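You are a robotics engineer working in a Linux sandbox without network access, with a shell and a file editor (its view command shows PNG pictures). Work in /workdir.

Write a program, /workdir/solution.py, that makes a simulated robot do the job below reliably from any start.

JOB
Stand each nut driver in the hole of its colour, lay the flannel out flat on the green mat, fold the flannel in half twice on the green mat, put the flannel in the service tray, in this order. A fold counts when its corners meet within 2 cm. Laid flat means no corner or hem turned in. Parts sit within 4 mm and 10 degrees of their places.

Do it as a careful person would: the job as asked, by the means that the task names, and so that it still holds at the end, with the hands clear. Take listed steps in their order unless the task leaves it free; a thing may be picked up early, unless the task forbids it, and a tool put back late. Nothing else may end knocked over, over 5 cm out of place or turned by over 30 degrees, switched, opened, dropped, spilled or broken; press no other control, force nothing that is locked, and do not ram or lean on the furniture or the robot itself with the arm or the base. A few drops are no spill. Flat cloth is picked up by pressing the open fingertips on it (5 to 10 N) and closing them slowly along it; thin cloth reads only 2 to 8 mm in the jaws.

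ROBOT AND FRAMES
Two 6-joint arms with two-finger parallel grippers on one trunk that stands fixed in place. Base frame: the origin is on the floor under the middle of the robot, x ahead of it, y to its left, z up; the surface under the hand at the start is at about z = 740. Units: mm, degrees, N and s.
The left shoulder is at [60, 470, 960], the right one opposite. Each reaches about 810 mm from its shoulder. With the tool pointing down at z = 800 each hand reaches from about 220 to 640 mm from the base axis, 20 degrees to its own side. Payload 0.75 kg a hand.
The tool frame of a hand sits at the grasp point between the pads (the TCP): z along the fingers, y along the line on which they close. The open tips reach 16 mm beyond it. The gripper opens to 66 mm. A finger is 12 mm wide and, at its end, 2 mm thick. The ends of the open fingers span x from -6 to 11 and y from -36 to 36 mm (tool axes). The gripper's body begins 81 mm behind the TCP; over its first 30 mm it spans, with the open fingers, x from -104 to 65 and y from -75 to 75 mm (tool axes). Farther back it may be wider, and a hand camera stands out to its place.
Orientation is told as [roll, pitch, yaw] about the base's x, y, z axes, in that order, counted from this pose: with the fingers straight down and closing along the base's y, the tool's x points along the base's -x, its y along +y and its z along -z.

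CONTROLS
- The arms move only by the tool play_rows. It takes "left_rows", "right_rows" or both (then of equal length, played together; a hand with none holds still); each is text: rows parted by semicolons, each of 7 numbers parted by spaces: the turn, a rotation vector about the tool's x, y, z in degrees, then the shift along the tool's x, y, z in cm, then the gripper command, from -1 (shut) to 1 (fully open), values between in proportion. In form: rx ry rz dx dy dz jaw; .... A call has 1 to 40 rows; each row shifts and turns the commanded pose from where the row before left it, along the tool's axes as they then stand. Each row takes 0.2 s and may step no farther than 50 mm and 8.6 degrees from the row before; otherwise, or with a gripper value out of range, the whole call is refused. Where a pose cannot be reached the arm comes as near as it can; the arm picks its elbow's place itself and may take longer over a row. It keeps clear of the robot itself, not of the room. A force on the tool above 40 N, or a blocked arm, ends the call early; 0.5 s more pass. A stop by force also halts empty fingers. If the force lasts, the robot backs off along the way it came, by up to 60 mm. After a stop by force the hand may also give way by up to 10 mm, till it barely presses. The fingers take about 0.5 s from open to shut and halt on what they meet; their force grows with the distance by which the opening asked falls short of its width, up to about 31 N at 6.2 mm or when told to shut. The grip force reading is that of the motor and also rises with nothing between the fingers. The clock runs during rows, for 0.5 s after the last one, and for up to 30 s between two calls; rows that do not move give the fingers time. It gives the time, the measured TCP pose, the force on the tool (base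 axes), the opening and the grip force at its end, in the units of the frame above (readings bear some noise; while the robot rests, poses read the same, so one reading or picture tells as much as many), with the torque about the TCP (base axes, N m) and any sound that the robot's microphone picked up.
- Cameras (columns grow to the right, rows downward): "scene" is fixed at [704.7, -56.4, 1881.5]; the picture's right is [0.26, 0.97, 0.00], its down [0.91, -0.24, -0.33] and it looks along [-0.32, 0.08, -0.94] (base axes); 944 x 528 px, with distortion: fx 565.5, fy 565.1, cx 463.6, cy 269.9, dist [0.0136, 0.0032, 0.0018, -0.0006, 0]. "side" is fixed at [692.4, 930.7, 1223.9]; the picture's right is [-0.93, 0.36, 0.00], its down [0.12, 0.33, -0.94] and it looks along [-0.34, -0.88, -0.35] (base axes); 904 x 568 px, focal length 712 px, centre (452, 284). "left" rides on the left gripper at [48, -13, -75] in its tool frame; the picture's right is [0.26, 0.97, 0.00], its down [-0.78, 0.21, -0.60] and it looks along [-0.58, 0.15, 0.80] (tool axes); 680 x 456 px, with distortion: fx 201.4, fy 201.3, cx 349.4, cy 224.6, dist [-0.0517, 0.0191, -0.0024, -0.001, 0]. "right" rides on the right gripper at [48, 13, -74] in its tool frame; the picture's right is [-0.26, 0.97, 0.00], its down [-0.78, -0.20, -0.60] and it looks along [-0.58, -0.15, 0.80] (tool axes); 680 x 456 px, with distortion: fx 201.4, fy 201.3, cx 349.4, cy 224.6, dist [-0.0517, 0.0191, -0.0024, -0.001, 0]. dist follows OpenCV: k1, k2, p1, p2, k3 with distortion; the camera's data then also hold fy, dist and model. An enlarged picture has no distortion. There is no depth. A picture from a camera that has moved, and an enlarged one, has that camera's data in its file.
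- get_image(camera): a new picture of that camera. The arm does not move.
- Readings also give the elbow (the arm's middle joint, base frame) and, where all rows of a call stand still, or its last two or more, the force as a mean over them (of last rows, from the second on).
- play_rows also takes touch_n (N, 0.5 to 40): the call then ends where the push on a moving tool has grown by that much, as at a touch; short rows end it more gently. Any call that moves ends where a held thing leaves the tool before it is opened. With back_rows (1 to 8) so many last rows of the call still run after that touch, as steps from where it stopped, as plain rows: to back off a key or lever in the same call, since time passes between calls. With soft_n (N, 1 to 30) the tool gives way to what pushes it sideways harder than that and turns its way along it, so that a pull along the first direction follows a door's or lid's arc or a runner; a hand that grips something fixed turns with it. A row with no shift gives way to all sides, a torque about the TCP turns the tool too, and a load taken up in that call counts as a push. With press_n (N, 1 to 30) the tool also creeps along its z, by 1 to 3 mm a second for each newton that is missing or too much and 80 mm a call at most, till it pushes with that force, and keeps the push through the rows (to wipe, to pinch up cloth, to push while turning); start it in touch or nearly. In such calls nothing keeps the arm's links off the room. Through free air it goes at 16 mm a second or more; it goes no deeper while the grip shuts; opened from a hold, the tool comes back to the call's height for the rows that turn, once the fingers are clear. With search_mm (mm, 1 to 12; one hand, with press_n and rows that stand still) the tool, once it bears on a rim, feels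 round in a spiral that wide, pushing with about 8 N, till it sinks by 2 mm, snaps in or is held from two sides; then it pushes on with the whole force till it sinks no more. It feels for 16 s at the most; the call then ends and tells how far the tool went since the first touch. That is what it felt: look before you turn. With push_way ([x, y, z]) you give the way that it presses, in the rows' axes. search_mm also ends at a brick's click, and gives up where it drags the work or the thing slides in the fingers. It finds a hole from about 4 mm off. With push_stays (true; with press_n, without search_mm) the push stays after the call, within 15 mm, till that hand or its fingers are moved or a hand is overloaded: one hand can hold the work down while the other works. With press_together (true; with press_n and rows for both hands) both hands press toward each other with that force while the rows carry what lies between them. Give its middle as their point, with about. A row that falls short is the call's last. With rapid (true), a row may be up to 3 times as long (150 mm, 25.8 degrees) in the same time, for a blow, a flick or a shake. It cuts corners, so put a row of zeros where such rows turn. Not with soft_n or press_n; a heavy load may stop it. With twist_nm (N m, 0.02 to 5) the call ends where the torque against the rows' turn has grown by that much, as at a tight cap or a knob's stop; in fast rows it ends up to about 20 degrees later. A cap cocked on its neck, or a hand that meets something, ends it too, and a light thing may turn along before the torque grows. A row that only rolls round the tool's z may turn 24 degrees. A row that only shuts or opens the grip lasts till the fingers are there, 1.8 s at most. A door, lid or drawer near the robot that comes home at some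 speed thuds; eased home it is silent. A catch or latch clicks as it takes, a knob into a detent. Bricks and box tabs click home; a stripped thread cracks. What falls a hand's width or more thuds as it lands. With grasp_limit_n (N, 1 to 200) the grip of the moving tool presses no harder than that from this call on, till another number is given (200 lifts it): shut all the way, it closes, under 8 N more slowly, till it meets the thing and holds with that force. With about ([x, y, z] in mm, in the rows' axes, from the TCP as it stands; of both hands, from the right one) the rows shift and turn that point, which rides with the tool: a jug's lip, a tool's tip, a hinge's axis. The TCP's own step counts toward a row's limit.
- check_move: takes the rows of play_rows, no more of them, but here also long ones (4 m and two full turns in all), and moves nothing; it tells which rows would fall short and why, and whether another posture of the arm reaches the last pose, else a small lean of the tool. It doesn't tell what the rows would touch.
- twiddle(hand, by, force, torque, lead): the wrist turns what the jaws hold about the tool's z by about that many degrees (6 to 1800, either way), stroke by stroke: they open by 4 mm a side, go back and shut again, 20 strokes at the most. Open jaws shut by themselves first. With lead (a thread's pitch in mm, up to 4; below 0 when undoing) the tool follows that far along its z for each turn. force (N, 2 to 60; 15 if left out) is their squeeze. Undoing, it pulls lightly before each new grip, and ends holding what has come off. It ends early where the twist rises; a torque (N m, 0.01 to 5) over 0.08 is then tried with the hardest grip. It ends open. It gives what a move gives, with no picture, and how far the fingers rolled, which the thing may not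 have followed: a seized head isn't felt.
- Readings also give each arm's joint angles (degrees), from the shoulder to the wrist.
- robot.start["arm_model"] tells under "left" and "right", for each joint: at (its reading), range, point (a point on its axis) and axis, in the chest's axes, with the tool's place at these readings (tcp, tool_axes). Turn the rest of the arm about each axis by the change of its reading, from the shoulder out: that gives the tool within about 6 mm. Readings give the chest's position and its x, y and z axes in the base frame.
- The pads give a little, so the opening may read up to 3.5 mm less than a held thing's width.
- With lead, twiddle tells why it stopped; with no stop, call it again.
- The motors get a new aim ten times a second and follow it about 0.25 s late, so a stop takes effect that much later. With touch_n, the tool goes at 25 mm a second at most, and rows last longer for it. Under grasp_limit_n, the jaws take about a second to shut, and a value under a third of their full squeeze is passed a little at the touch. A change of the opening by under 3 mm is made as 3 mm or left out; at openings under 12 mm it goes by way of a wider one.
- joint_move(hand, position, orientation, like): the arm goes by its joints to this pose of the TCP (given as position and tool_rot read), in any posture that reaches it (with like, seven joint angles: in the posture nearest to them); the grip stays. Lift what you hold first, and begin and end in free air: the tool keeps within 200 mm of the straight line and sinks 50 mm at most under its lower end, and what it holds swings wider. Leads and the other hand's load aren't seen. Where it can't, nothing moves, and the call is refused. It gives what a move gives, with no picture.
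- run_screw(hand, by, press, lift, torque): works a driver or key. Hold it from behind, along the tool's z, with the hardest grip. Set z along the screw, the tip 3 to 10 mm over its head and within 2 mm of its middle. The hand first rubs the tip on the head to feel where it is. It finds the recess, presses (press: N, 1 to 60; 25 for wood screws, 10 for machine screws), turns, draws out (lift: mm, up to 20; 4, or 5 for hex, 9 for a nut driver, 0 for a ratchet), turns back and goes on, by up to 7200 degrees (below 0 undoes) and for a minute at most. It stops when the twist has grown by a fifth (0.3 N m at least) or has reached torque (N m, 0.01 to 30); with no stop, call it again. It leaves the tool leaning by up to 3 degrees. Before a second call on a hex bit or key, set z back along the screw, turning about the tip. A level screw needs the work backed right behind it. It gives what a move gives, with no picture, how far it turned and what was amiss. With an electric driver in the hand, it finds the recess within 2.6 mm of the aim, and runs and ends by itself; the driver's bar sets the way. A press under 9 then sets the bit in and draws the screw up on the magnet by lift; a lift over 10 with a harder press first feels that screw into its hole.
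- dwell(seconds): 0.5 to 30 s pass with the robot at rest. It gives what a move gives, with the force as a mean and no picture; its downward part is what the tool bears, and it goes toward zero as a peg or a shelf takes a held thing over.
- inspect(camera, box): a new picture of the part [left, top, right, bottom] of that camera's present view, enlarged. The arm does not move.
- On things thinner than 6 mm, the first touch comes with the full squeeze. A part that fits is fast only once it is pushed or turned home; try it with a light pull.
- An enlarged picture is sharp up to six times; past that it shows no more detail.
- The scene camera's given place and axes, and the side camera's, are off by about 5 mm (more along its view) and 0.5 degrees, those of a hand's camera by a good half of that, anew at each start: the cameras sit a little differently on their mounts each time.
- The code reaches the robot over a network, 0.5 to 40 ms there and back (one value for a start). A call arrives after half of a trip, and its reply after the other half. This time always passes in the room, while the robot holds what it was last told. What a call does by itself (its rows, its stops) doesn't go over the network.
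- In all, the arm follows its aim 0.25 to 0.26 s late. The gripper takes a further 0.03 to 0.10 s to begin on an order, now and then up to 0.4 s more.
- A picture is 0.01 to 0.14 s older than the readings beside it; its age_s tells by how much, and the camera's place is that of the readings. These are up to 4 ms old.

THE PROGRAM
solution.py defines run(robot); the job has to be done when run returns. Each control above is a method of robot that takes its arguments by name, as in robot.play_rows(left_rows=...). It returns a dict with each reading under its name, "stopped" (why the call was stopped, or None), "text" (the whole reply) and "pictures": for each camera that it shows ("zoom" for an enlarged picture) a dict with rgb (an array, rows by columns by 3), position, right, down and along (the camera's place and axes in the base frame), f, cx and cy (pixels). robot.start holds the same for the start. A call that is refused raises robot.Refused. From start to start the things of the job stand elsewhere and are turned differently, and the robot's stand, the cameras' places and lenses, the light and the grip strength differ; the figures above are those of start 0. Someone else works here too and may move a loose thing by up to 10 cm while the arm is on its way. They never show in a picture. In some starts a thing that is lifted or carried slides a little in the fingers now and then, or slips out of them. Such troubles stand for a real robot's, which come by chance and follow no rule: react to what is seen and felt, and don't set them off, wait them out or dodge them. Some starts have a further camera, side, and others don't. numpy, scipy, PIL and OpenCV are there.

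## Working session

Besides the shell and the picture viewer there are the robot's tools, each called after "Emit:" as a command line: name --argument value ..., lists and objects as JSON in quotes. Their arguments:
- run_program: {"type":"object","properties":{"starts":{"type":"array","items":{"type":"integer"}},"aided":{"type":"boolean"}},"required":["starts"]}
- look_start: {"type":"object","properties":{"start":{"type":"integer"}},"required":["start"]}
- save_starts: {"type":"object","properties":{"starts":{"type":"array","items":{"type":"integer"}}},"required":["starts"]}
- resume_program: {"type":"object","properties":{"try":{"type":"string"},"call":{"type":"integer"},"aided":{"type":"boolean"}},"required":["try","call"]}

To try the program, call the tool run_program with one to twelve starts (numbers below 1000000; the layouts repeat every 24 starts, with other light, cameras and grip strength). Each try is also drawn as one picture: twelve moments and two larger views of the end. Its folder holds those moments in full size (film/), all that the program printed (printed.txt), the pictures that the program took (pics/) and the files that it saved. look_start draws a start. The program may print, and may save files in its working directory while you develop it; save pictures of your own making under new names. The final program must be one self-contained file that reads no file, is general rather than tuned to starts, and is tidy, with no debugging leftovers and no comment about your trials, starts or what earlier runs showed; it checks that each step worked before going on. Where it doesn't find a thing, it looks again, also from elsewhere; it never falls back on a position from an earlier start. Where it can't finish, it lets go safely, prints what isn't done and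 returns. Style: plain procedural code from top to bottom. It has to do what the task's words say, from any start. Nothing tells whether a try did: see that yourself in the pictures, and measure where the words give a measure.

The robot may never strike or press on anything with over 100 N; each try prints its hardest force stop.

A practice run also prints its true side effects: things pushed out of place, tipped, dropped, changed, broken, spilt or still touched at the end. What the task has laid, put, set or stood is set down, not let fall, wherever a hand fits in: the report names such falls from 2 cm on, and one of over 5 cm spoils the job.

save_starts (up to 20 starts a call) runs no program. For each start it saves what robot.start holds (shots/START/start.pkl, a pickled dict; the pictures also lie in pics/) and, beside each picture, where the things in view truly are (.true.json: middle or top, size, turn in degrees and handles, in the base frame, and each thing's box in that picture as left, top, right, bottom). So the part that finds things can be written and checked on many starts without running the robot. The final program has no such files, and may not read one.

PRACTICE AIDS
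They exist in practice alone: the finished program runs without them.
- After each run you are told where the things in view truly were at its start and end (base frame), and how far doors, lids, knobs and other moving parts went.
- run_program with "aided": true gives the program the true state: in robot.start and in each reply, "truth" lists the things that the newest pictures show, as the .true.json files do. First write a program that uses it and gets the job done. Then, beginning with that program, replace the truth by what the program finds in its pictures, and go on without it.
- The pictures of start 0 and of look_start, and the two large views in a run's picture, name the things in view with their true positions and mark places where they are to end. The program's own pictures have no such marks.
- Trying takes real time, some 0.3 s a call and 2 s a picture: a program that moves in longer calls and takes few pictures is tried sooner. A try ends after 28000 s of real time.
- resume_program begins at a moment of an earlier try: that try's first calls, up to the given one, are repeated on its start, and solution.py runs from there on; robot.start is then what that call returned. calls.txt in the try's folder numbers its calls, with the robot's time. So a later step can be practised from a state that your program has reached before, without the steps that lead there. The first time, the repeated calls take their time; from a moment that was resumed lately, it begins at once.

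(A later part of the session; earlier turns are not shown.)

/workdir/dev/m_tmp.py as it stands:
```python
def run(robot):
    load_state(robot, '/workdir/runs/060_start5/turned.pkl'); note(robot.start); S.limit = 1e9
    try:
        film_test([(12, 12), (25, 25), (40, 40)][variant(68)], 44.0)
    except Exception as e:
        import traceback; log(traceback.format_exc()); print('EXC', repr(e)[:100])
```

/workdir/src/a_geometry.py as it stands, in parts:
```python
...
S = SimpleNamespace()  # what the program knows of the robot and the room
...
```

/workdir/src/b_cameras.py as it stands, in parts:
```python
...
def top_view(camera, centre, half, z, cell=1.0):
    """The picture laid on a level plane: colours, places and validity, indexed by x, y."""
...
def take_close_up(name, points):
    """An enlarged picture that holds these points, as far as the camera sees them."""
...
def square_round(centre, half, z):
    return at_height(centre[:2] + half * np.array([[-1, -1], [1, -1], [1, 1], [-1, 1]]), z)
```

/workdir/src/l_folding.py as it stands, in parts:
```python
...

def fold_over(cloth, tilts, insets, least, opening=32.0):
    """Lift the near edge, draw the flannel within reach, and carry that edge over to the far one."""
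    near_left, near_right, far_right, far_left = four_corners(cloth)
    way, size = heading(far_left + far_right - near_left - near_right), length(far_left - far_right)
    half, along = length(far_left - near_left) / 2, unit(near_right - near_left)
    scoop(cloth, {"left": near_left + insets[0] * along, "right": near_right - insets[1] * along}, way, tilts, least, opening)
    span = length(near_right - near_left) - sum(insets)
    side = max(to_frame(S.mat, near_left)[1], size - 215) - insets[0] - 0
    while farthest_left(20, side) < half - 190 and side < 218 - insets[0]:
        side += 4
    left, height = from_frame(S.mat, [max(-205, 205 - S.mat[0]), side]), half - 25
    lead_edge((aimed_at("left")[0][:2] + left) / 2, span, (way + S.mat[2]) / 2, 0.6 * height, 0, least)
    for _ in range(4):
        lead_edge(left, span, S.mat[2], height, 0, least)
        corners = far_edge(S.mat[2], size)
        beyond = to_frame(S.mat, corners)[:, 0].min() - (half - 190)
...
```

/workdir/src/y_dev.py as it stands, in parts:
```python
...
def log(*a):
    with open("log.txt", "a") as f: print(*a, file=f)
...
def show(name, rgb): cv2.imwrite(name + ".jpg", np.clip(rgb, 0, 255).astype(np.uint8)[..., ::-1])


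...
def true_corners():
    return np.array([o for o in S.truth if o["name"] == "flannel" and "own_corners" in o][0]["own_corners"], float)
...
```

```bash
cd /workdir; cat src/y_dev.py; cat dev/m5.py; cat dev/m6.py; cat dev/mk.sh; cat dev/sl.sh; cat dev/pick.py; cat dev/build.py
```

```text
#DEVFILE
np.set_printoptions(precision=1, suppress=True, linewidth=250)
T0 = time.time(); S.debug = None; S.size = 0
def log(*a):
    with open("log.txt", "a") as f: print(*a, file=f)
def report(hands, n, options, stopped):
    r = S.last
    log("[%4.0f %6.1f] n%d" % (time.time() - T0, r["t"], n), {k: v for k, v in options.items() if k != "push_way"} or "",
        *["| %s %s e%s q%s F%s w%.1f g%.0f" % (h[0], now_at(h)[0], now_at(h)[0] - aimed_at(h)[0], S.reading[h].round().astype(int), np.round(r[h + "_ft_force"]).astype(int), width(h), r[h + "_grasp_force"]) for h in hands], stopped or "")
    if stopped or "search_mm" in options: log("      TEXT", " ".join(l for l in r["text"].split("\n") if not l.startswith(("left_", "right_", "chest", "t:")))[:500])
def save_state(name):
    pickle.dump({k: v for k, v in vars(S).items() if k not in ("robot",)}, open(name + ".pkl", "wb"))
    log("STATE", name, "t", S.last["t"])
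def load_state(robot, path):
    S.grip = {}; vars(S).update(pickle.load(open(path, "rb"))); S.robot = robot
def keep(name, obj): pickle.dump(obj, open(name + ".pkl", "wb"))
def show(name, rgb): cv2.imwrite(name + ".jpg", np.clip(rgb, 0, 255).astype(np.uint8)[..., ::-1])


def record(name, camera):
    S.count = getattr(S, "count", 0) + 1
    c = dict(camera); c["rgb"] = cv2.imencode(".jpg", camera["rgb"][..., ::-1], [cv2.IMWRITE_JPEG_QUALITY, 96])[1]
    keep("c%03d_%s" % (S.count, name), dict(camera=c, truth=getattr(S, "truth", None), tray=S.tray, mat=getattr(S, "mat", None), holes=S.holes,
         tool={h: now_at(h, TCP) for h in HANDS}, held=getattr(S, "held", None), t=S.last["t"]))
    log("   pic c%03d_%s" % (S.count, name))




def describe(cloth):
    t = [o for o in (S.truth or []) if o["name"] == "flannel" and "own_corners" in o]
    if t: log("TRUTH", np.array(t[0]["own_corners"]).astype(int).tolist(), {k: v for k, v in t[0].items() if k in ("lies_open", "top_z", "foot_top_z", "folds")})
    if cloth is None: return log("no cloth")
    log("cloth share %.2f" % cloth.share, [(*c.place.round().astype(int).tolist(), int(c.angle), round(float(c.likeness), 2)) for c in cloth.corners])
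    im = cloth.view.copy(); cell = lambda p: tuple(int(round(v)) for v in ((np.asarray(p)[:2] - cloth.origin) / CLOTH_CELL)[::-1])
    for p in cloth.outline[::2]: cv2.circle(im, cell(p), 0, (255, 0, 255), -1)
    for c in cloth.corners:
        cv2.circle(im, cell(c.place), 4, (255, 255, 255), 1)
        if c.likeness > 0.3: cv2.line(im, cell(c.place), cell(c.place + 40 * c.likeness * direction(c.long)), (0, 255, 255), 2)
    for k, p in enumerate(t[0]["own_corners"] if t else []): cv2.putText(im, str(k), tuple(np.add(cell(p), (-4, 4)).tolist()), 0, 0.45, (0, 0, 255), 2)
    show("v%03d" % S.count, im)
def snap(name="side"):
    try: r = S.robot.get_image(camera=name)
    except Exception as e: name = "scene"; r = S.robot.get_image(camera=name)
    show("s%03d_%.0f_%s" % (S.count, S.last["t"], name), r["pictures"][name]["rgb"])
    t = [o for o in (r.get("truth") or []) if o["name"] == "flannel" and "own_corners" in o]
    if t and 0: log("HANG", (max(now_at(h)[0][2] for h in HANDS if S.opening[h] == 0) - np.array(t[0]["own_corners"])[:, 2]).astype(int) if min(S.opening.values()) == 0 else "")
def true_corners():
    return np.array([o for o in S.truth if o["name"] == "flannel" and "own_corners" in o][0]["own_corners"], float)
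def take_over(robot, path):
    load_state(robot, path); note(robot.start); S.goal = dict(S.reading)
    for h in HANDS:
        S.command[h] = read_pose(robot.start, h); S.opening[h] = 0.0 if width(h) < 12 else FULLY_OPEN; S.adrift[h] = True; S.lead[h] = np.zeros(6); anchor(h)
def variant(first):
    import os
    k = max(int(n[:3]) for n in os.listdir('/workdir/runs') if n[:3].isdigit()); log("VARIANT", os.getcwd(), k, k - first)
    return k - first
def tell(tag):
    take_close_up("scene", mat_corners(70)); c = true_corners(); d = c[:, None] - c
    log("TRUTH", tag, c.astype(int).tolist(), "3d %.0f xy %.0f" % (length(d).max(), length(d[..., :2]).max()), [o["top_z"] for o in S.truth if o["name"] == "flannel"])
def zsnap(points):
    r = S.robot.get_image(camera="side")["pictures"]["side"]; p = project(r, points); c = p.mean(0); h = np.abs(p - c).max()
    z = S.robot.inspect(camera="side", box=[int(c[0] - h), int(c[1] - h * .6), int(c[0] + h), int(c[1] + h * .6)])
    show("h%03d_%.0f" % (S.count, S.last["t"]), z["pictures"]["zoom"]["rgb"])
def truth_now():
    S.truth = S.robot.get_image(camera="scene")["truth"]; return true_corners()
def lay_test(variants):
    span = S.span; x0 = max(230 - S.mat[0], -200); st = lambda x, h: abreast(from_frame(S.mat, [x0 + x, 190 + span - 382]), span, h)
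    c = truth_now(); free = np.argsort(c[:, 2])[:2]; free = free[np.argsort(-c[free, 1])]
    for name, course, opts in variants:
        glide([st(100, 370)]); glide([st(0, 340), st(*course[0])]); set_opening(HANDS, 0.0, 8)
        hang = (truth_now()[free] - [S.mat[0] + x0, 0, 740])[:, [0, 2]].ravel().astype(int)
        paths = {hand: [] for hand in HANDS}
        for x, h in course[1:]:
            for hand in HANDS: paths[hand].append(solve_near(hand, st(x, h)[hand], aimed_at(hand)[1], (paths[hand] or [S.goal[hand]])[-1]))
        stop = follow(paths, **opts)
        glide([st(290, 110)], step=18); a = truth_now()[free]; describe(cloth_on_table())
        log("LAID", name, stop or "", hang, "->", (a[:, 0] - S.mat[0] - x0).astype(int))
    return st, free
def ridge_test(spot, opening, press, rows, tilt=0.0, limit=None, lift=45):
    hand = "right"; plan = low_pose(hand, [spot], 0.0, 90.0, tilt)
    travel(hand, line(hand, plan.posture, above_mat(spot, 35))[-1], opening, 800); settle([hand], 2.0)
    move(hand, above_mat(spot, 3), plan.axes, step=7); before = truth_now()
    follow({hand: [S.goal[hand]] * (rows + 4)}, np.r_[opening, opening, np.linspace(opening, 0, rows + 1), 0], press_n=press, push_way=list(plan.axes.T @ -UP))
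    w = width(hand); mid = truth_now()
    move(hand, aimed_at(hand)[0] + 25 * UP, step=8); anchor(hand); move(hand, above_mat(spot, lift), step=10)
    log("RIDGE", opening, press, rows, "w", w, width(hand), "shift y on closing", (mid - before)[:, 1], "lifted", (truth_now() - before)[:, 1]); zsnap(square_round(spot, 110, 770))
def tent_test(course, tilt=30, height=22, press=7.0):
    hand = "right"; strip = look_at_cloth(); corners = four_corners(strip); spot = corners.mean(0); way = heading(corners[[0, 3]].mean(0) - corners[[1, 2]].mean(0))
    c = truth_now(); log("TRUTH", c.astype(int).tolist(), "centre err", spot[1] - c[:, 1].mean(), "way", way)
    plan = low_pose(hand, [spot], way - 90)
    hover(plan, strip, 66.0, 15.0); move(hand, above_mat(spot, 3), plan.axes, step=7)
    close_on_cloth(plan, [S.goal[hand]] * 8, np.linspace(66, 0, 9))
    glide([{hand: above_mat(spot, 200)}], step=16); log("UP", (truth_now() - now_at(hand)[0]).astype(int).tolist()); zsnap(square_round(spot, 130, 840))
    st = lambda y, h: {hand: above_mat(from_frame(S.mat, [-52, y]), h)}
    glide([st(*course[0])], {hand: S.mat[2]}); set_opening([hand], 0.0, 3); log("AT", (truth_now() - now_at(hand)[0]).astype(int).tolist())
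    for y, h in course[1:]:
        glide([st(y, h)], {hand: S.mat[2]}, step=20); log("AT", (truth_now() - at_height(now_at(hand)[0], 740)).astype(int).tolist()); zsnap(square_round(now_at(hand)[0] - [0, 60, 0], 130, 790))
    end = from_frame(S.mat, [-52, course[-1][0] + 30]); way = S.mat[2] + 90
    lead_end(hand, end, way, height, tilt); zsnap(square_round(now_at(hand)[0] - [0, 60, 0], 130, 790))
    lead_end(hand, end + 28 * direction(way), way, height + 8, tilt - 10, 64.0); draw_off({hand: 60 * UP}, 15)
    look_at_cloth(); tell("fold2"); zsnap(square_round(end - [0, 60], 130, 760))
def tipsnap(hands=HANDS, half=45):
    for hand in hands:
        p, a = now_at(hand); cam = take_close_up(hand, p + np.array([[0, -half, -half], [0, half, -half], [0, half, half * .6], [0, -half, half * .6]]) @ a.T); show("h%03d_%s" % (S.count, hand), cam["rgb"])
    c = truth_now(); log("TIPS", *[(c[np.argmin(length(c - now_at(h)[0] + [0, 0, -3]))] - now_at(h)[0]).astype(int) for h in hands], [width(h) for h in hands])
def grip_test(variants, hand="left", pair=(0, 3), far=(1, 2), side=-90, inset=28):
    for name, tilts, opening, lean, press in variants:
        c = truth_now(); low = min(pair, key=lambda k: c[k, 2]); way = heading(c[far[0]] - c[low]); ahead = direction(way)
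        edge = c[low, :2] + inset * direction(way + side); edge += min(0, (c[sum(pair) - low, :2] - c[low, :2]) @ ahead) * ahead
        yaw = facing(hand, edge, way + 90); out = 1 if abs(wrap(yaw - bearing(hand, edge))) <= 90 else -1
        axes = lambda t: tipped(tool_axes(yaw, out * lean), way, t); spot = edge + (opening / 2 - 6) * ahead
        q = nearest_posture(hand, postures(hand, above_mat(spot, 30), axes(tilts[0]), TIP, 0.5))
        travel(hand, q, opening, 780); settle([hand], 1.5); move(hand, above_mat(spot, 4), step=7)
        n = 10; path = [S.goal[hand]]; ws = np.linspace(opening, 0, n + 1)
        for w, t in zip(ws[1:], np.interp(np.arange(1, n + 1) / n, np.linspace(0, 1, len(tilts)), tilts)):
            path.append(solve_near(hand, above_mat(spot + (opening - w) / 2 * ahead, 4), axes(t), path[-1]))
        follow({hand: path[:1] * 2 + path + path[-1:] * 3}, np.r_[opening, opening, ws, 0, 0, 0], press_n=press, push_way=list(axes(tilts[0]).T @ -UP))
        w0 = width(hand); p, a = now_at(hand); t_end = np.degrees(np.arcsin(a[2, 1])); c1 = truth_now()
        move(hand, aimed_at(hand)[0] + 25 * UP, step=8); anchor(hand); move(hand, above_mat(edge + 20 * ahead, 60), step=10)
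        c2 = truth_now(); tip = now_at(hand)[0]; rel = lambda v: np.r_[v[:2] @ ahead, v[2]].astype(int).tolist()
        log("GRIP", name, tilts, opening, lean, press, "w %.1f %.1f" % (w0, width(hand)), "tilt end %.1f" % t_end, "closed", rel(c1[low] - p), rel(c1[sum(pair) - low] - p), "lifted", rel(c2[low] - tip), rel(c2[sum(pair) - low] - tip), "far moved", rel(c1[far[0]] - c[far[0]]))
        p, a = now_at(hand); show("h%03d_%s" % (S.count, name), take_close_up(hand, p + np.array([[0, -50, -50], [0, 50, -50], [0, 50, 30], [0, -50, 30]]) @ a.T)["rgb"])
        move(hand, above_mat(edge + 8 * ahead, 14), step=12); set_opening([hand], 50.0); draw_off({hand: 40 * UP}, 14)
def pat_test(hand, offsets, press=8.0, rows=5):
    for dx, dy in offsets:
        c = truth_now(); spot = c[np.argmax(c[:, 2]), :2] + [dx, dy]; q = reaching(hand, above_mat(spot, 2), 0); plan = SimpleNamespace(posture=q, axes=tool_pose(hand, q)[1])
        travel(hand, line(hand, plan.posture, above_mat(spot, 40))[-1], 0.0, 790); settle([hand], 2.0); move(hand, above_mat(spot, 8), step=8)
        follow({hand: [S.goal[hand]] * rows}, press_n=press, push_way=list(plan.axes.T @ -UP)); m = truth_now(); z = now_at(hand)[0][2]
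        draw_off({hand: 45 * UP}, 12); anchor(hand); log("PAT", dx, dy, "z %.0f" % z, c[:, 2], m[:, 2], truth_now().astype(int).tolist())
        p, a = now_at(hand); show("h%03d_pat" % S.count, take_close_up(hand, square_round(spot, 45, 750))["rgb"])
def film_test(tilts, opening, lean=32, press=7.0, hand="left", pair=(0, 3), far=(1, 2), side=-90, inset=22, depth=None, steps=6):
    c = truth_now(); low = min(pair, key=lambda k: c[k, 2]); way = heading(c[far[0]] - c[low]); ahead = direction(way)
    edge = c[low, :2] + inset * direction(way + side); yaw = facing(hand, edge, way + 90); out = 1 if abs(wrap(yaw - bearing(hand, edge))) <= 90 else -1
    axes = lambda t: tipped(tool_axes(yaw, out * lean), way, t); depth = opening - 6 if depth is None else depth
    def pose(share):
        t = np.interp(share, np.linspace(0, 1, len(tilts)), tilts); w = opening * (1 - share)
        return above_mat(edge + (-6 + share * (depth + 6) + w / 2 * direction(t)[0]) * ahead, 2 + w / 2 * direction(t)[1]), axes(t)
    q = nearest_posture(hand, postures(hand, pose(0)[0] + 25 * UP, pose(0)[1], TIP, 0.5))
    travel(hand, q, opening, 780); settle([hand], 1.5); move(hand, pose(0)[0], step=7); rel = lambda v: np.r_[v[:2] @ ahead, v[2]].astype(int).tolist()
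    for k in range(steps):
        shares = (k + np.arange(1, 3) / 2) / steps; path = [S.goal[hand]]; drop = (S.goal[hand] is S.reading[hand]) * (now_at(hand)[0][2] - pose(k / steps)[0][2])
        for s in shares: path.append(solve_near(hand, pose(s)[0] + drop * UP, pose(s)[1], path[-1]))
        follow({hand: path[:1] * (2 * (k == 0)) + path[1:] + path[-1:] * (2 * (k == steps - 1))}, np.r_[[opening] * (2 * (k == 0)), opening * (1 - shares), [0] * (2 * (k == steps - 1))], press_n=press, push_way=list(pose(0)[1].T @ -UP))
        p, a = now_at(hand); c1 = truth_now(); o = p - width(hand) / 2 * a[:, 1] * np.sign(a[:2, 1] @ ahead)
        log("FILM", tilts, k, "w %.1f" % width(hand), "outer", rel(o - above_mat(edge, 0)), rel(c1[low] - o), rel(c1[sum(pair) - low] - o))
        show("h%03d_%d" % (S.count, tilts[0]), take_close_up(hand, p + np.array([[0, -45, -35], [0, 45, -35], [0, 45, 25], [0, -45, 25]]) @ a.T)["rgb"])
    move(hand, aimed_at(hand)[0] + 25 * UP, step=8); anchor(hand); move(hand, above_mat(edge + 25 * ahead, 50), step=10)
    p, a = now_at(hand); c1 = truth_now(); log("FILM lifted", width(hand), rel(c1[low] - p), rel(c1[sum(pair) - low] - p))
    show("h%03d_%d" % (S.count, tilts[0]), take_close_up(hand, p + np.array([[0, -45, -35], [0, 45, -35], [0, 45, 25], [0, -45, 25]]) @ a.T)["rgb"])
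def run(robot):
    begin(robot); survey(); save_state("surveyed")
    try:
        stand_drivers(); save_state("stood"); park(HANDS, tray_corners(60)); take_close_up("scene", tray_corners(90))
        S.limit = S.last["t"] + 330
        cloth, pair = spread_flannel(); save_state("flat"); print("flat at", S.last["t"])
        fold_lengthwise(cloth, pair); fold_crosswise(); stow_flannel(); print("done")
    except Exception as e:
        import traceback; log(traceback.format_exc()); print("EXC", repr(e)[:100])
def run(robot):
    begin(robot); survey(); S.standing = set(S.holes); save_state("stood")
    try:
        S.limit = S.last["t"] + 420
        cloth = spread_flannel(); save_state("flat"); print("flat at", S.last["t"])
        fold_lengthwise(cloth); fold_crosswise(); look_at_cloth(); tell("fold2"); save_state("fold2"); snap(); print("done")
    except Exception as e:
        import traceback; log(traceback.format_exc()); print("EXC", repr(e)[:100])
#!/bin/bash
# mk.sh RUN STATE 'python body' : build a resume main
cd /workdir; python3 dev/res.py $1 $2
{ echo "def run(robot):"; echo "    load_state(robot, '/workdir/runs/$1/$2.pkl'); note(robot.start); S.limit = 1e9"; echo "    try:"; echo "$3" | sed 's/^/        /'; echo "    except Exception as e:"; echo "        import traceback; log(traceback.format_exc()); print('EXC', repr(e)[:100])"; } > dev/m_tmp.py
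python3 dev/build.py dev/m_tmp.py
#!/bin/bash
# sl.sh RUNNO starts... : short spreading log
r=$1; shift
for s in "$@"; do echo "== $s"; awk '/STATE stood/{f=1} f' /workdir/runs/${r}_start$s/log.txt | grep -a "^DO\|^MISHAP\|^SPAN\|HELD.*False\|^slide\|STATE round\|STATE f\|^flat.*share \(0.9\|1\)\|short$\|passed its\|^TRUTH fold\|^MOVED\|Error\|^Mishap\|^Trouble" | sed 's/STATE round\([0-9]*\) t \([0-9]*\).*/#\1@\2/; s/^DO //; s/\(SPAN [0-9]*\).*/\1/; s/^\[ *[0-9]* *\([0-9]*\).*fell short/short@\1/; s/^\[ *[0-9]* *\([0-9]*\).*passed its.*/FORCE@\1/; s/^ *TEXT.*//; s/array//; s/  */ /g' | cut -c1-110 | tr '\n' ';'; echo; done
# pick.py cols w RUN_start:lo-hi ... : all saved pictures with counts in these ranges
exec(open('/workdir/dev/lib.py').read())
cols,w=int(sys.argv[1]),int(sys.argv[2]); ims=[]; box=eval(os.environ.get('BOX','None'))
for a in sys.argv[3:]:
    r,rng=a.split(':'); lo,hi=map(int,rng.split('-')); d='/workdir/runs/%s_start%s/'%tuple(r.split('_'))
    fs=sorted([f for p in os.environ.get('PATS','s*_*.jpg v*.jpg h*.jpg').split() for f in glob.glob(d+p) if lo<=int(os.path.basename(f)[1:4])<=hi],key=lambda f:(int(os.path.basename(f)[1:4]),os.path.basename(f)[0]!='v',f))
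    for f in fs:
        i=cv2.imread(f)[...,::-1]; n=os.path.basename(f)
        i=i[65:-65,65:-50] if n[0]=='v' else i if n[0]=='h' else i[box[1]:box[3],box[0]:box[2]] if box else i[:450,180:700]
        ims.append((i,r[4:]+' '+n[:8]))
montage([i for i,_ in ims],cols,w,labels=[l for _,l in ims])
import glob,sys,re
# build.py [main.py] -> dev build ; build.py final -> final build
final=len(sys.argv)>1 and sys.argv[1]=='final'
main='/workdir/src/z_run.py' if final or len(sys.argv)<2 else sys.argv[1]
out=''
for f in sorted(glob.glob('/workdir/src/[a-y]_*.py'))+[main]:
    t=open(f).read()
    if final:
        if t.startswith('#DEVFILE'): continue
        t=''.join(l for l in t.splitlines(True) if not l.rstrip().endswith('# DEV'))
    out+=t
out=out.rstrip()+'\n'
compile(out,'solution.py','exec'); open('/workdir/solution.py','w').write(out); print(len(out.splitlines()),'lines')
```

```bash
cd /workdir; sed -i 's/def fold_over(cloth, tilts, insets, least, opening=32.0)/def fold_over(cloth, tilts, insets, least, opening=44.0)/; s/ - insets\[0\] - 0$/ - insets[0]/' src/l_folding.py; cat dev/res.py; dev/mk.sh 060_start5 turned 'strip = look_at_cloth(); fold_over(strip, (5, 11), (28, 18), 32, 44.0); look_at_cloth(); tell("fold2"); save_state("fold2"); snap()'
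```

```text
#!/usr/bin/env python3
# res.py RUN STATE -> call number
import sys,re,pickle
run,st=sys.argv[1:3]
t=[l.split()[-1] for l in open(f'/workdir/runs/{run}/log.txt') if l.startswith('STATE '+st+' ')][-1]
print(t,[l.split()[0] for l in open(f'/workdir/runs/{run}/calls.txt') if re.match(r'\d+ '+re.escape(t)+' s',l)])
286.2 ['178', '179']
2464 lines
```

Emit:
resume_program --try "runs/060_start5" --call 179 --aided true

```text
start 5: the program ran to its end; ended at 344 s after 51 calls; force stops 0; side effects: none; picture: runs/071_start5/film.png
truly, at the start (base frame, mm): service tray middle [513.0, 232.0, 769.0], turned -90.0 degrees; red nut driver middle [494.0, 163.0, 756.0], turned -90.0 degrees; orange nut driver middle [493.0, 347.0, 756.0], turned -90.0 degrees; yellow nut driver middle [493.0, 117.0, 756.0], turned -90.0 degrees; green nut driver middle [493.0, 255.0, 756.0], turned -90.0 degrees; blue nut driver middle [494.0, 301.0, 756.0], turned -90.0 degrees; black nut driver middle [493.0, 209.0, 756.0], turned -90.0 degrees; flannel middle [542.0, -197.0, 764.0], its own corners [[618.0, -202.0, 741.0], [539.0, -300.0, 741.0], [455.0, -277.0, 743.0], [613.0, -91.0, 741.0]], 19% lying open; green mat top [540.0, -178.0, 740.0], turned -90.0 degrees; service tray top [492.0, 232.0, 746.0], turned -90.0 degrees
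truly, at the end (base frame, mm): service tray middle [513.0, 233.0, 769.0], turned -90.0 degrees; red nut driver middle [494.0, 164.0, 756.0], turned -90.0 degrees; orange nut driver middle [494.0, 348.0, 756.0], turned -90.0 degrees; yellow nut driver middle [494.0, 118.0, 756.0], turned -90.0 degrees; green nut driver middle [494.0, 256.0, 756.0], turned -90.0 degrees; blue nut driver middle [494.0, 302.0, 756.0], turned -90.0 degrees; black nut driver middle [494.0, 209.0, 756.0], turned -90.0 degrees; flannel middle [470.0, -43.0, 744.0], its own corners [[550.0, 31.0, 754.0], [569.0, 30.0, 741.0], [573.0, 36.0, 741.0], [560.0, 32.0, 749.0]], 27% lying open; green mat top [540.0, -178.0, 740.0], turned -90.0 degrees; service tray top [492.0, 233.0, 746.0], turned -90.0 degrees; folded blue work t-shirt middle [564.0, 571.0, 769.0], turned -89.0 degrees; folded blue work t-shirt middle [581.0, 576.0, 749.0], turned -91.0 degrees
```

```bash
cd /workdir; grep -av "^\[\|pic c" runs/071_start5/log.txt | cut -c1-260; python3 dev/pick.py 5 330 071_5:0-999
```

```text
TRUTH [[385, 43, 741], [765, -42, 741], [769, -35, 742], [390, 38, 758]] {'top_z': 758.0, 'lies_open': 0.51}
cloth share 0.50 [(733, -205, 100, 1.0), (768, -42, 94, 1.0), (390, 43, 97, 0.68), (345, -120, 94, 0.74)]
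scoop [(32, array([398.4,  12.2]), array([421.5,   1.2, 742.8]), 3.6), (32, array([ 365.4, -106.1]), array([ 390.1, -104. ,  747.4]), 3.9)]
TIPS [-10  15  -7] [ 15 126 -16] [3.6, 2.2]
lead edge left [375.5   8.9 841.3] 32 [-0.6 -5.3 -8.5]
lead edge right [ 361.7 -113.2  841.3] 32 [ 0.6  5.3 -8.5]
lead edge left [334.6  15.1 908.8] 32 [-0.  -5.3 -8.5]
lead edge right [ 333.6 -107.7  908.8] 32 [ 0.   5.3 -8.5]
TRUTH [[317, 23, 907], [613, 14, 741], [616, 21, 742], [326, 38, 914]] {'top_z': 926.0, 'lies_open': 0.35}
cloth share 0.47 [(246, -119, 85, 0.37), (349, -125, 139, 0.0), (594, -150, 101, 1.0), (617, 15, 91, 1.0), (258, 62, 93, 0.3)]
beyond 51.7582253514886 168.7500139766069
lead edge left [334.6  15.1 945. ] 32 [-0.  -5.3 -8.5]
lead edge right [ 333.6 -107.7  945. ] 32 [ 0.   5.3 -8.5]
TRUTH [[316, 24, 943], [580, 24, 741], [583, 31, 742], [325, 39, 950]] {'top_z': 962.0, 'lies_open': 0.32}
cloth share 0.46 [(224, -119, 99, 0.58), (565, -139, 103, 1.0), (584, 26, 91, 1.0), (233, 69, 98, 0.3)]
beyond 23.094945942716908 204.9807717226489
lead edge left [334.6  15.1 961.1] 32 [-0.  -5.3 -8.5]
lead edge right [ 333.6 -107.7  961.1] 32 [ 0.   5.3 -8.5]
TRUTH [[315, 24, 959], [562, 29, 741], [565, 36, 742], [325, 39, 966]] {'top_z': 978.0, 'lies_open': 0.3}
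cloth share 0.45 [(214, -122, 91, 0.63), (550, -134, 104, 1.0), (565, 31, 91, 1.0), (235, 72, 100, 0.3)]
beyond 8.197000529122528 221.14723388255075
far corners [ 565.4   30.6  550.4 -133.6] left [521.    6.6]
lead edge left [353.   22.  898.8] 32 [-0.5 -5.3 -8.5]
lead edge right [ 341.8 -100.3  898.8] 32 [ 0.5  5.3 -8.5]
TRUTH [[332, 30, 896], [561, 29, 741], [564, 36, 742], [344, 45, 905]] {'top_z': 917.0, 'lies_open': 0.28}
cloth share 0.37 [(263, -113, 86, 0.44), (551, -133, 103, 1.0), (565, 31, 90, 1.0), (280, 66, 100, 0.3)]
far corners [ 565.1   31.1  551.  -132.7] left [520.9   6.8]
lead edge left [431.2  14.5 835. ] 32 [-0.5 -5.3 -8.5]
lead edge right [ 420.6 -107.8  835. ] 32 [ 0.5  5.3 -8.5]
TRUTH [[410, 23, 832], [561, 29, 741], [564, 36, 742], [421, 38, 840]] {'top_z': 852.0, 'lies_open': 0.28}
cloth share 0.26 [(351, -112, 55, 0.0), (384, -129, 37, 0.38), (550, -134, 103, 1.0), (565, 31, 90, 1.0), (397, 51, 90, 0.26), (361, 49, 31, 0.0)]
far corners [ 564.8   31.4  549.8 -134.3] left [520.4   7.3]
lead edge left [478.6  11.1 792. ] 32 [-1.9 -5.1 -8.4]
lead edge right [ 467.5 -111.2  792. ] 32 [-1.   5.4 -8.4]
STATE above193 t 317.6
lead edge left [520.4   7.3 758. ] 36 [-0.5 -5.9 -8.1]
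lead edge right [ 509.4 -115.   758. ] 32 [-2.4  5.5 -8. ]
TIPS [-14  15  -1] [ -7 126  -1] [3.6, 2.2]
TIPS [ 19  20 -18] [ 30 149 -18] [63.6, 64.0]
TRUTH released [[537, 31, 763], [564, 31, 741], [568, 36, 741], [551, 34, 758]] 3d 38 xy 31 [763.0]
lead edge left [534.1  25.1 768. ] 32 [ 1.  -5.4 -8.4]
lead edge right [ 520.7 -122.7  768. ] 32 [ 0.5  5.3 -8.5]
TIPS [ -5   7 -51] [  7 157 -49] [0.0, 0.0]
TRUTH [[550, 31, 754], [569, 30, 741], [573, 36, 741], [560, 32, 749]] {'top_z': 760.0, 'lies_open': 0.27}
cloth share 0.26 [(369, -132, 100, 0.3), (568, -138, 98, 1.0), (573, 33, 95, 0.39), (374, 40, 101, 0.3)]
TRUTH fold2 [[550, 31, 754], [569, 30, 741], [573, 36, 741], [560, 32, 749]] 3d 27 xy 24 [760.0]
STATE fold2 t 343.5
```

View /workdir/dev/v.jpg

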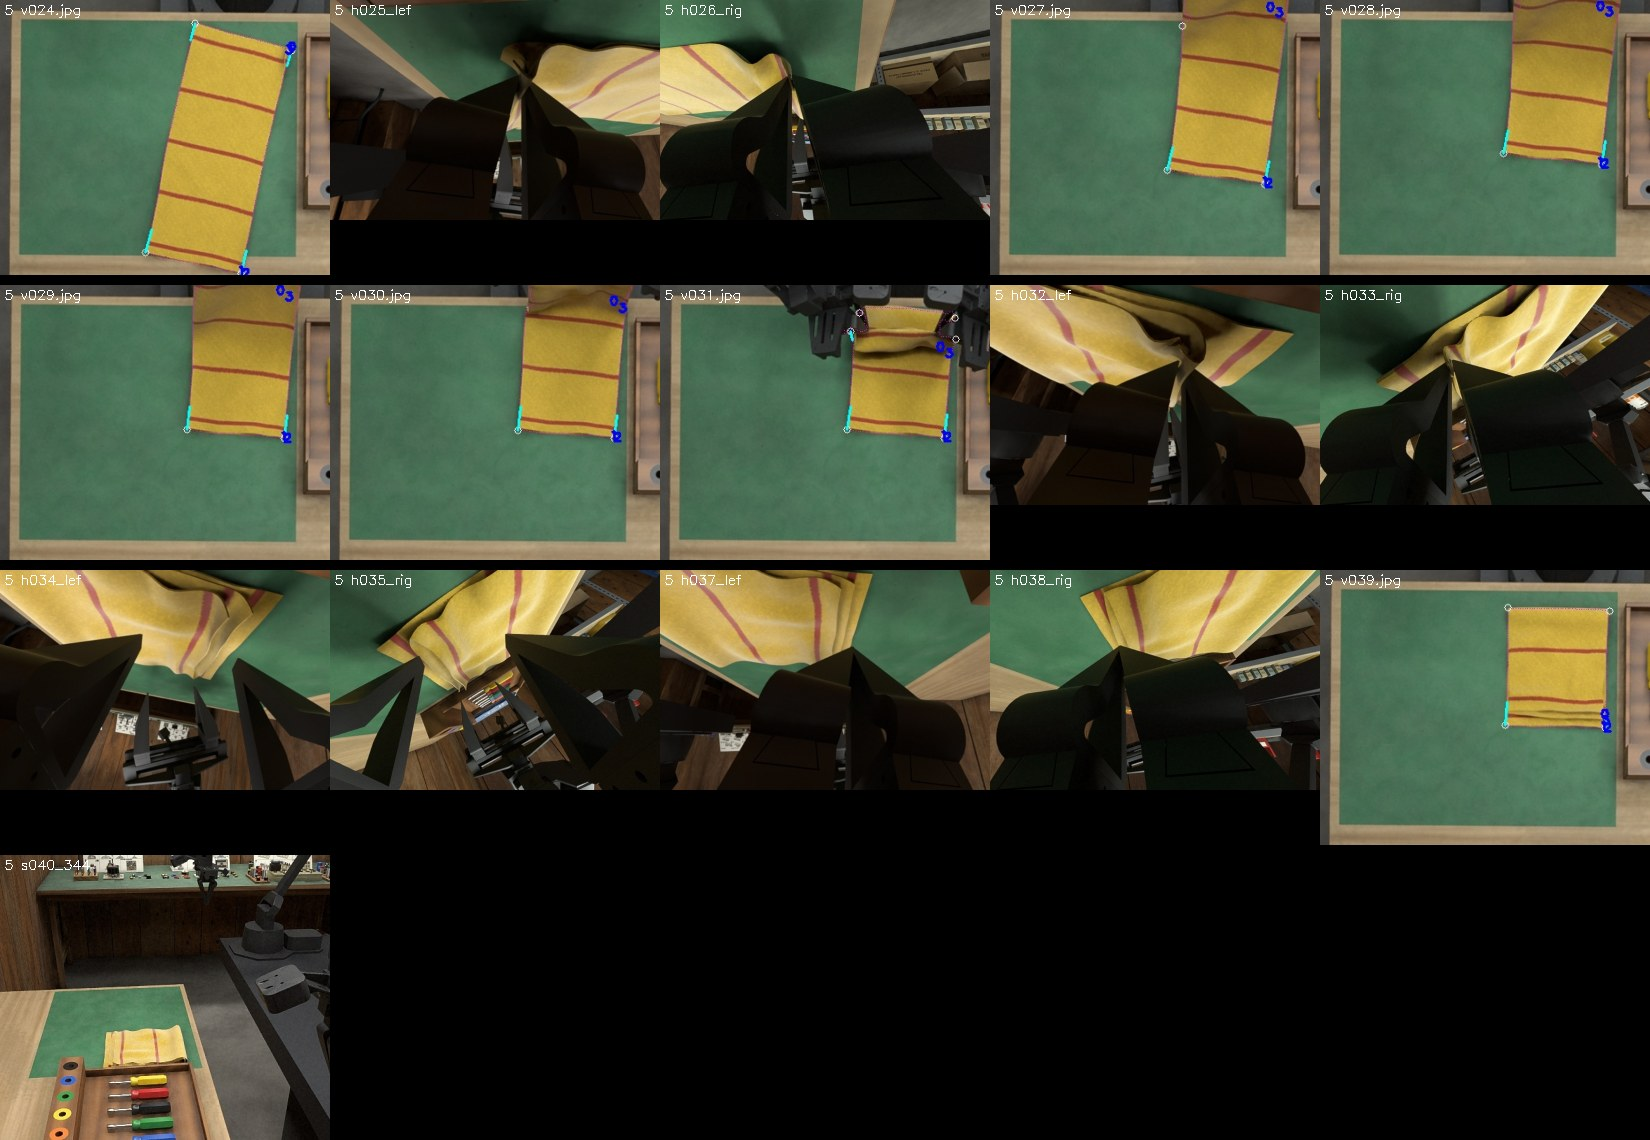

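```bash
cd /workdir; cat dev/lib.py; cat src/b_cameras.py; ls runs/071_start5 | head -50
```

```text
import glob, json, sys
import os; os.path.exists("/workdir/dev/v.jpg") and os.remove("/workdir/dev/v.jpg")
for f in sorted(glob.glob('/workdir/src/[a-y]_*.py')): exec(compile(open(f).read(), f, 'exec'))
np.set_printoptions(precision=1, suppress=True, linewidth=200)
def read_pose0(r,h): return np.array(r[h+'_position'],float), Rotation.from_euler('xyz',r[h+'_tool_rot'],degrees=True).as_matrix()@FINGERS_DOWN
def blank(st):
    S.offset={h:np.zeros(6) for h in HANDS}; S.mount={n:np.zeros(6) for n in HANDS+('scene',)}
    S.scene_place=st['pictures']['scene']['position']; S.tray=None; S.work_centre=np.array([450.,0]); S.holes={}
    S.lens_place={}
    for h in HANDS:
        p,R=read_pose0(st,h); S.lens_place[h]=R.T@(st['pictures'][h]['position']-p)
def truth_of(s):
    tj=json.load(open(f'/workdir/shots/{s}/pics/000_scene.true.json'))['things']
    T=np.array([o for o in tj if o['name']=='service tray' and 'centre' in o][0]['centre']); return T,np.array([T[0]+27,T[1]-410,740.])
def blank(st):
    class R: start=st
    begin(R)

def load_pic(f):
    d=pickle.load(open(f,'rb')); d['camera']['rgb']=np.ascontiguousarray(cv2.imdecode(d['camera']['rgb'],1)[...,::-1])
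    S.tray=d['tray']; S.mat=d['mat']; S.holes=d['holes']; return SimpleNamespace(**d)
def montage(ims,cols,w,out='/workdir/dev/v.jpg',labels=None):
    ims=[cv2.resize(np.clip(i,0,255).astype(np.uint8)[...,::-1].copy(),(w,int(i.shape[0]*w/i.shape[1])),interpolation=cv2.INTER_AREA) for i in ims]
    for i,l in zip(ims,labels or []): cv2.putText(i,str(l),(4,14),0,.45,(255,255,255),1)
    h=max(i.shape[0] for i in ims); ims=[np.vstack([i,np.zeros((h-i.shape[0],w,3),np.uint8)]) for i in ims]
    while len(ims)%cols: ims.append(np.zeros((h,w,3),np.uint8))
    cv2.imwrite(out,np.vstack([np.hstack(ims[i:i+cols]) for i in range(0,len(ims),cols)]),[cv2.IMWRITE_JPEG_QUALITY,88])
# ---------------------------------------------------------------- cameras

def project(camera, points):
    d = np.asarray(points, float) - camera["position"]
    depth = np.maximum(d @ camera["along"], 1e-3)
    x, y = d @ camera["right"] / depth, d @ camera["down"] / depth
    k = camera.get("dist")
    if k is not None:
        r2 = np.minimum(x * x + y * y, 9.0)
        gain = 1 + k[0] * r2 + k[1] * r2 ** 2 + k[4] * r2 ** 3
        x, y = (x * gain + 2 * k[2] * x * y + k[3] * (r2 + 2 * x * x),
                y * gain + k[2] * (r2 + 2 * y * y) + 2 * k[3] * x * y)
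    return np.stack([camera["cx"] + camera["f"] * x,
                     camera["cy"] + camera.get("fy", camera["f"]) * y], -1)


def sight_lines(camera, pixels):
    lens = np.array([[camera["f"], 0, camera["cx"]],
                     [0, camera.get("fy", camera["f"]), camera["cy"]], [0, 0, 1]])
    dist = np.zeros(5) if camera.get("dist") is None else np.asarray(camera["dist"], float)
    xy = cv2.undistortPointsIter(np.asarray(pixels, float).reshape(-1, 1, 2), lens, dist,
                                 None, None, (3, 30, 1e-6)).reshape(-1, 2)
    return unit(xy[:, :1] * camera["right"] + xy[:, 1:] * camera["down"] + camera["along"])


def meet_level(origin, rays, z):
    """Where sight lines meet a level plane; those that miss it end far away."""
    return origin + rays * ((origin[2] - z) / np.maximum(-rays[..., 2:], 1e-3))


def in_picture(camera, points, border=2):
    pixels = project(camera, points)
    height, width = camera["rgb"].shape[:2]
    return np.all((pixels > border) & (pixels < np.array([width, height]) - 1 - border), -1)


def sample(image, pixels):
    grid = np.clip(np.asarray(pixels, np.float32), -9, 9999)
    values = cv2.remap(image, grid.reshape(len(grid), -1, 2), None, cv2.INTER_LINEAR)
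    return values.reshape(grid.shape[:-1] + image.shape[2:])


def top_view(camera, centre, half, z, cell=1.0):
    """The picture laid on a level plane: colours, places and validity, indexed by x, y."""
    half = np.broadcast_to(half, 2)
    xs, ys = (centre[i] + np.arange(-half[i], half[i] + cell / 2, cell) for i in (0, 1))
    places = at_height(np.stack(np.meshgrid(xs, ys, indexing="ij"), -1), z)
    image = camera["rgb"].astype(np.float32)
    blur = 0.4 * cell * camera["f"] / length(at_height(centre, z) - camera["position"])
    if blur > 0.5:
        image = cv2.GaussianBlur(image, (0, 0), blur)
    return sample(image, project(camera, places)), places[..., :2], in_picture(camera, places)


def tint(rgb):
    """Red and blue against green, on a log scale: free of the brightness."""
    level = np.log(np.asarray(rgb, np.float32) + 8)
    return np.stack([level[..., 0] - level[..., 1], level[..., 2] - level[..., 1]], -1)


def shifted(camera, rotation, shift):
    moved = dict(camera, position=rotation @ camera["position"] + shift)
    for key in ("right", "down", "along"):
        moved[key] = rotation @ camera[key]
    return moved


def camera_error(name, reading, model, mount):
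    """The rigid motion from a camera's given pose to its true one."""
    if name not in HANDS:
        rotation, given = turned(mount[3:]), S.lens[name]["position"]
        return rotation, given + mount[:3] - rotation @ given
    given, given_axes = tool_pose(name, reading, S.lens[name]["position"], AS_READ)
    place, axes = tool_pose(name, reading, S.lens[name]["position"] + mount[:3], model)
    rotation = axes @ turned(mount[3:]) @ given_axes.T
    return rotation, place - rotation @ given


def corrected(name, picture, reading):
    return shifted(picture, *camera_error(name, reading, S.model.get(name), S.mount[name]))


def camera_at(name, q=None):
    """A camera as it truly stands, with its arm at these joint angles."""
    if name not in HANDS:
        return corrected(name, S.lens[name], None)
    place, axes = tool_pose(name, q, TCP, AS_READ)
    return corrected(name, shifted(S.lens[name], axes, place), q)


def take_picture(name):
    picture = S.robot.get_image(camera=name)["pictures"][name]
    record(name, corrected(name, picture, S.reading.get(name)))  # DEV
    return corrected(name, picture, S.reading.get(name))


def take_close_up(name, points):
    """An enlarged picture that holds these points, as far as the camera sees them."""
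    camera = camera_at(name, S.reading.get(name))
    size = np.array(camera["rgb"].shape[1::-1], float)
    pixels = np.clip(project(camera, points), 0, size)
    low, high = pixels.min(0), pixels.max(0)
    half = np.maximum((high - low) / 2, size / 14)
    middle = np.clip((low + high) / 2, half, size - half)
    box = [int(round(v)) for v in np.r_[middle - half, middle + half]]
    reply = S.robot.inspect(camera=name, box=box)
    S.truth = reply.get("truth")  # DEV
    record(name + "z", corrected(name, reply["pictures"]["zoom"], S.reading.get(name)))  # DEV
    return corrected(name, reply["pictures"]["zoom"], S.reading.get(name))


def square_round(centre, half, z):
    return at_height(centre[:2] + half * np.array([[-1, -1], [1, -1], [1, 1], [-1, 1]]), z)


above193.pkl
c024_scenez.pkl
c025_leftz.pkl
c026_rightz.pkl
c027_scenez.pkl
c028_scenez.pkl
c029_scenez.pkl
c030_scenez.pkl
c031_scenez.pkl
c032_leftz.pkl
c033_rightz.pkl
c034_leftz.pkl
c035_rightz.pkl
c036_scenez.pkl
c037_leftz.pkl
c038_rightz.pkl
c039_scenez.pkl
c040_scenez.pkl
calls.txt
film
film.png
fold2.pkl
h025_left.jpg
h026_right.jpg
h032_left.jpg
h033_right.jpg
h034_left.jpg
h035_right.jpg
h037_left.jpg
h038_right.jpg
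log.txt
pics
printed.txt
s040_344_side.jpg
solution.py
v024.jpg
v027.jpg
v028.jpg
v029.jpg
v030.jpg
v031.jpg
v039.jpg
```

```bash
cd /workdir; cat >> src/y_dev.py <<'EOF'
def topsnap(centre, half=115, z=748):
    cam = take_close_up("scene", square_round(centre, half, z)); show("h%03d_top" % S.count, top_view(cam, centre[:2], half, z, 0.4)[0]); log("TOP", S.count, centre, true_corners().astype(int).tolist())
EOF
dev/mk.sh 071_start5 above193 'left, span, way = S.end; c = left + [-40, -60]; left = left + 12 * direction(way); topsnap(c)
lead_edge(left - 12 * direction(way), span, way, 26, 20, 32); topsnap(c)
lead_edge(left, span, way, 18, 20, 32); topsnap(c)
set_opening(HANDS, 20.0); set_opening(HANDS, 64.0); draw_off({hand: 35 * UP for hand in HANDS}, 12); topsnap(c)
pat_down(np.array([[564.8, 31.4], [549.8, -134.3]]), way, 32); topsnap(c); look_at_cloth(); topsnap(c); tell("fold2")'
```

```text
317.6 ['204']
2470 lines
```

Emit:
resume_program --try "runs/071_start5" --call 204 --aided true

```text
start 5: the program ran to its end; ended at 345 s after 20 calls; force stops 0; side effects: none; picture: runs/072_start5/film.png
truly, at the start (base frame, mm): service tray middle [513.0, 232.0, 769.0], turned -90.0 degrees; red nut driver middle [494.0, 163.0, 756.0], turned -90.0 degrees; orange nut driver middle [493.0, 347.0, 756.0], turned -90.0 degrees; yellow nut driver middle [493.0, 117.0, 756.0], turned -90.0 degrees; green nut driver middle [493.0, 255.0, 756.0], turned -90.0 degrees; blue nut driver middle [494.0, 301.0, 756.0], turned -90.0 degrees; black nut driver middle [493.0, 209.0, 756.0], turned -90.0 degrees; flannel middle [542.0, -197.0, 764.0], its own corners [[618.0, -202.0, 741.0], [539.0, -300.0, 741.0], [455.0, -277.0, 743.0], [613.0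, -91.0, 741.0]], 19% lying open; green mat top [540.0, -178.0, 740.0], turned -90.0 degrees; service tray top [492.0, 232.0, 746.0], turned -90.0 degrees
truly, at the end (base frame, mm): service tray middle [513.0, 233.0, 769.0], turned -90.0 degrees; red nut driver middle [494.0, 164.0, 756.0], turned -90.0 degrees; orange nut driver middle [494.0, 348.0, 756.0], turned -90.0 degrees; yellow nut driver middle [494.0, 118.0, 756.0], turned -90.0 degrees; green nut driver middle [494.0, 256.0, 756.0], turned -90.0 degrees; blue nut driver middle [494.0, 302.0, 756.0], turned -90.0 degrees; black nut driver middle [494.0, 209.0, 756.0], turned -90.0 degrees; flannel middle [479.0, -42.0, 744.0], its own corners [[565.0, 31.0, 754.0], [573.0, 31.0, 741.0], [577.0, 38.0, 742.0], [577.0, 33.0, 750.0]], 26% lying open; green mat top [540.0, -178.0, 740.0], turned -90.0 degrees; service tray top [492.0, 233.0, 746.0], turned -90.0 degrees; folded blue work t-shirt middle [564.0, 571.0, 769.0], turned -89.0 degrees; folded blue work t-shirt middle [581.0, 576.0, 749.0], turned -91.0 degrees
```

```bash
cd /workdir; grep -av "^\[\|pic c" runs/072_start5/log.txt | cut -c1-260; PATS='h*top.jpg' python3 dev/pick.py 3 560 072_5:0-999
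```

```text
TOP 32 [480.4 -52.7] [[456, 21, 787], [561, 29, 741], [564, 36, 742], [467, 35, 796]]
lead edge left [520.4   7.3 766. ] 32 [-0.5 -5.3 -8.5]
lead edge right [ 509.4 -115.   766. ] 32 [-2.4  5.5 -8. ]
TOP 33 [480.4 -52.7] [[497, 16, 761], [561, 29, 741], [565, 36, 741], [507, 30, 768]]
lead edge left [532.4   6.2 758. ] 32 [ 0.3 -5.3 -8.4]
lead edge right [ 521.3 -116.1  758. ] 32 [-2.4  5.5 -8. ]
TOP 34 [480.4 -52.7] [[511, 16, 753], [566, 28, 741], [570, 34, 741], [521, 30, 761]]
TOP 35 [480.4 -52.7] [[555, 29, 761], [568, 32, 741], [572, 37, 741], [565, 33, 760]]
lead edge left [534.1  25.1 768. ] 32 [ 1.  -5.4 -8.4]
lead edge right [ 520.8 -122.6  768. ] 32 [ 0.5  5.3 -8.5]
TOP 36 [480.4 -52.7] [[565, 31, 754], [573, 31, 741], [577, 38, 742], [577, 33, 750]]
TRUTH [[565, 31, 754], [573, 31, 741], [577, 38, 742], [577, 33, 750]] {'top_z': 756.0, 'lies_open': 0.26}
cloth share 0.25 [(376, -130, 98, 0.3), (572, -136, 98, 0.36), (575, 34, 92, 0.44), (382, 39, 105, 0.3)]
TOP 38 [480.4 -52.7] [[565, 31, 754], [573, 31, 741], [577, 38, 742], [577, 33, 750]]
TRUTH fold2 [[565, 31, 754], [573, 31, 741], [577, 38, 742], [577, 33, 750]] 3d 18 xy 14 [756.0]
```

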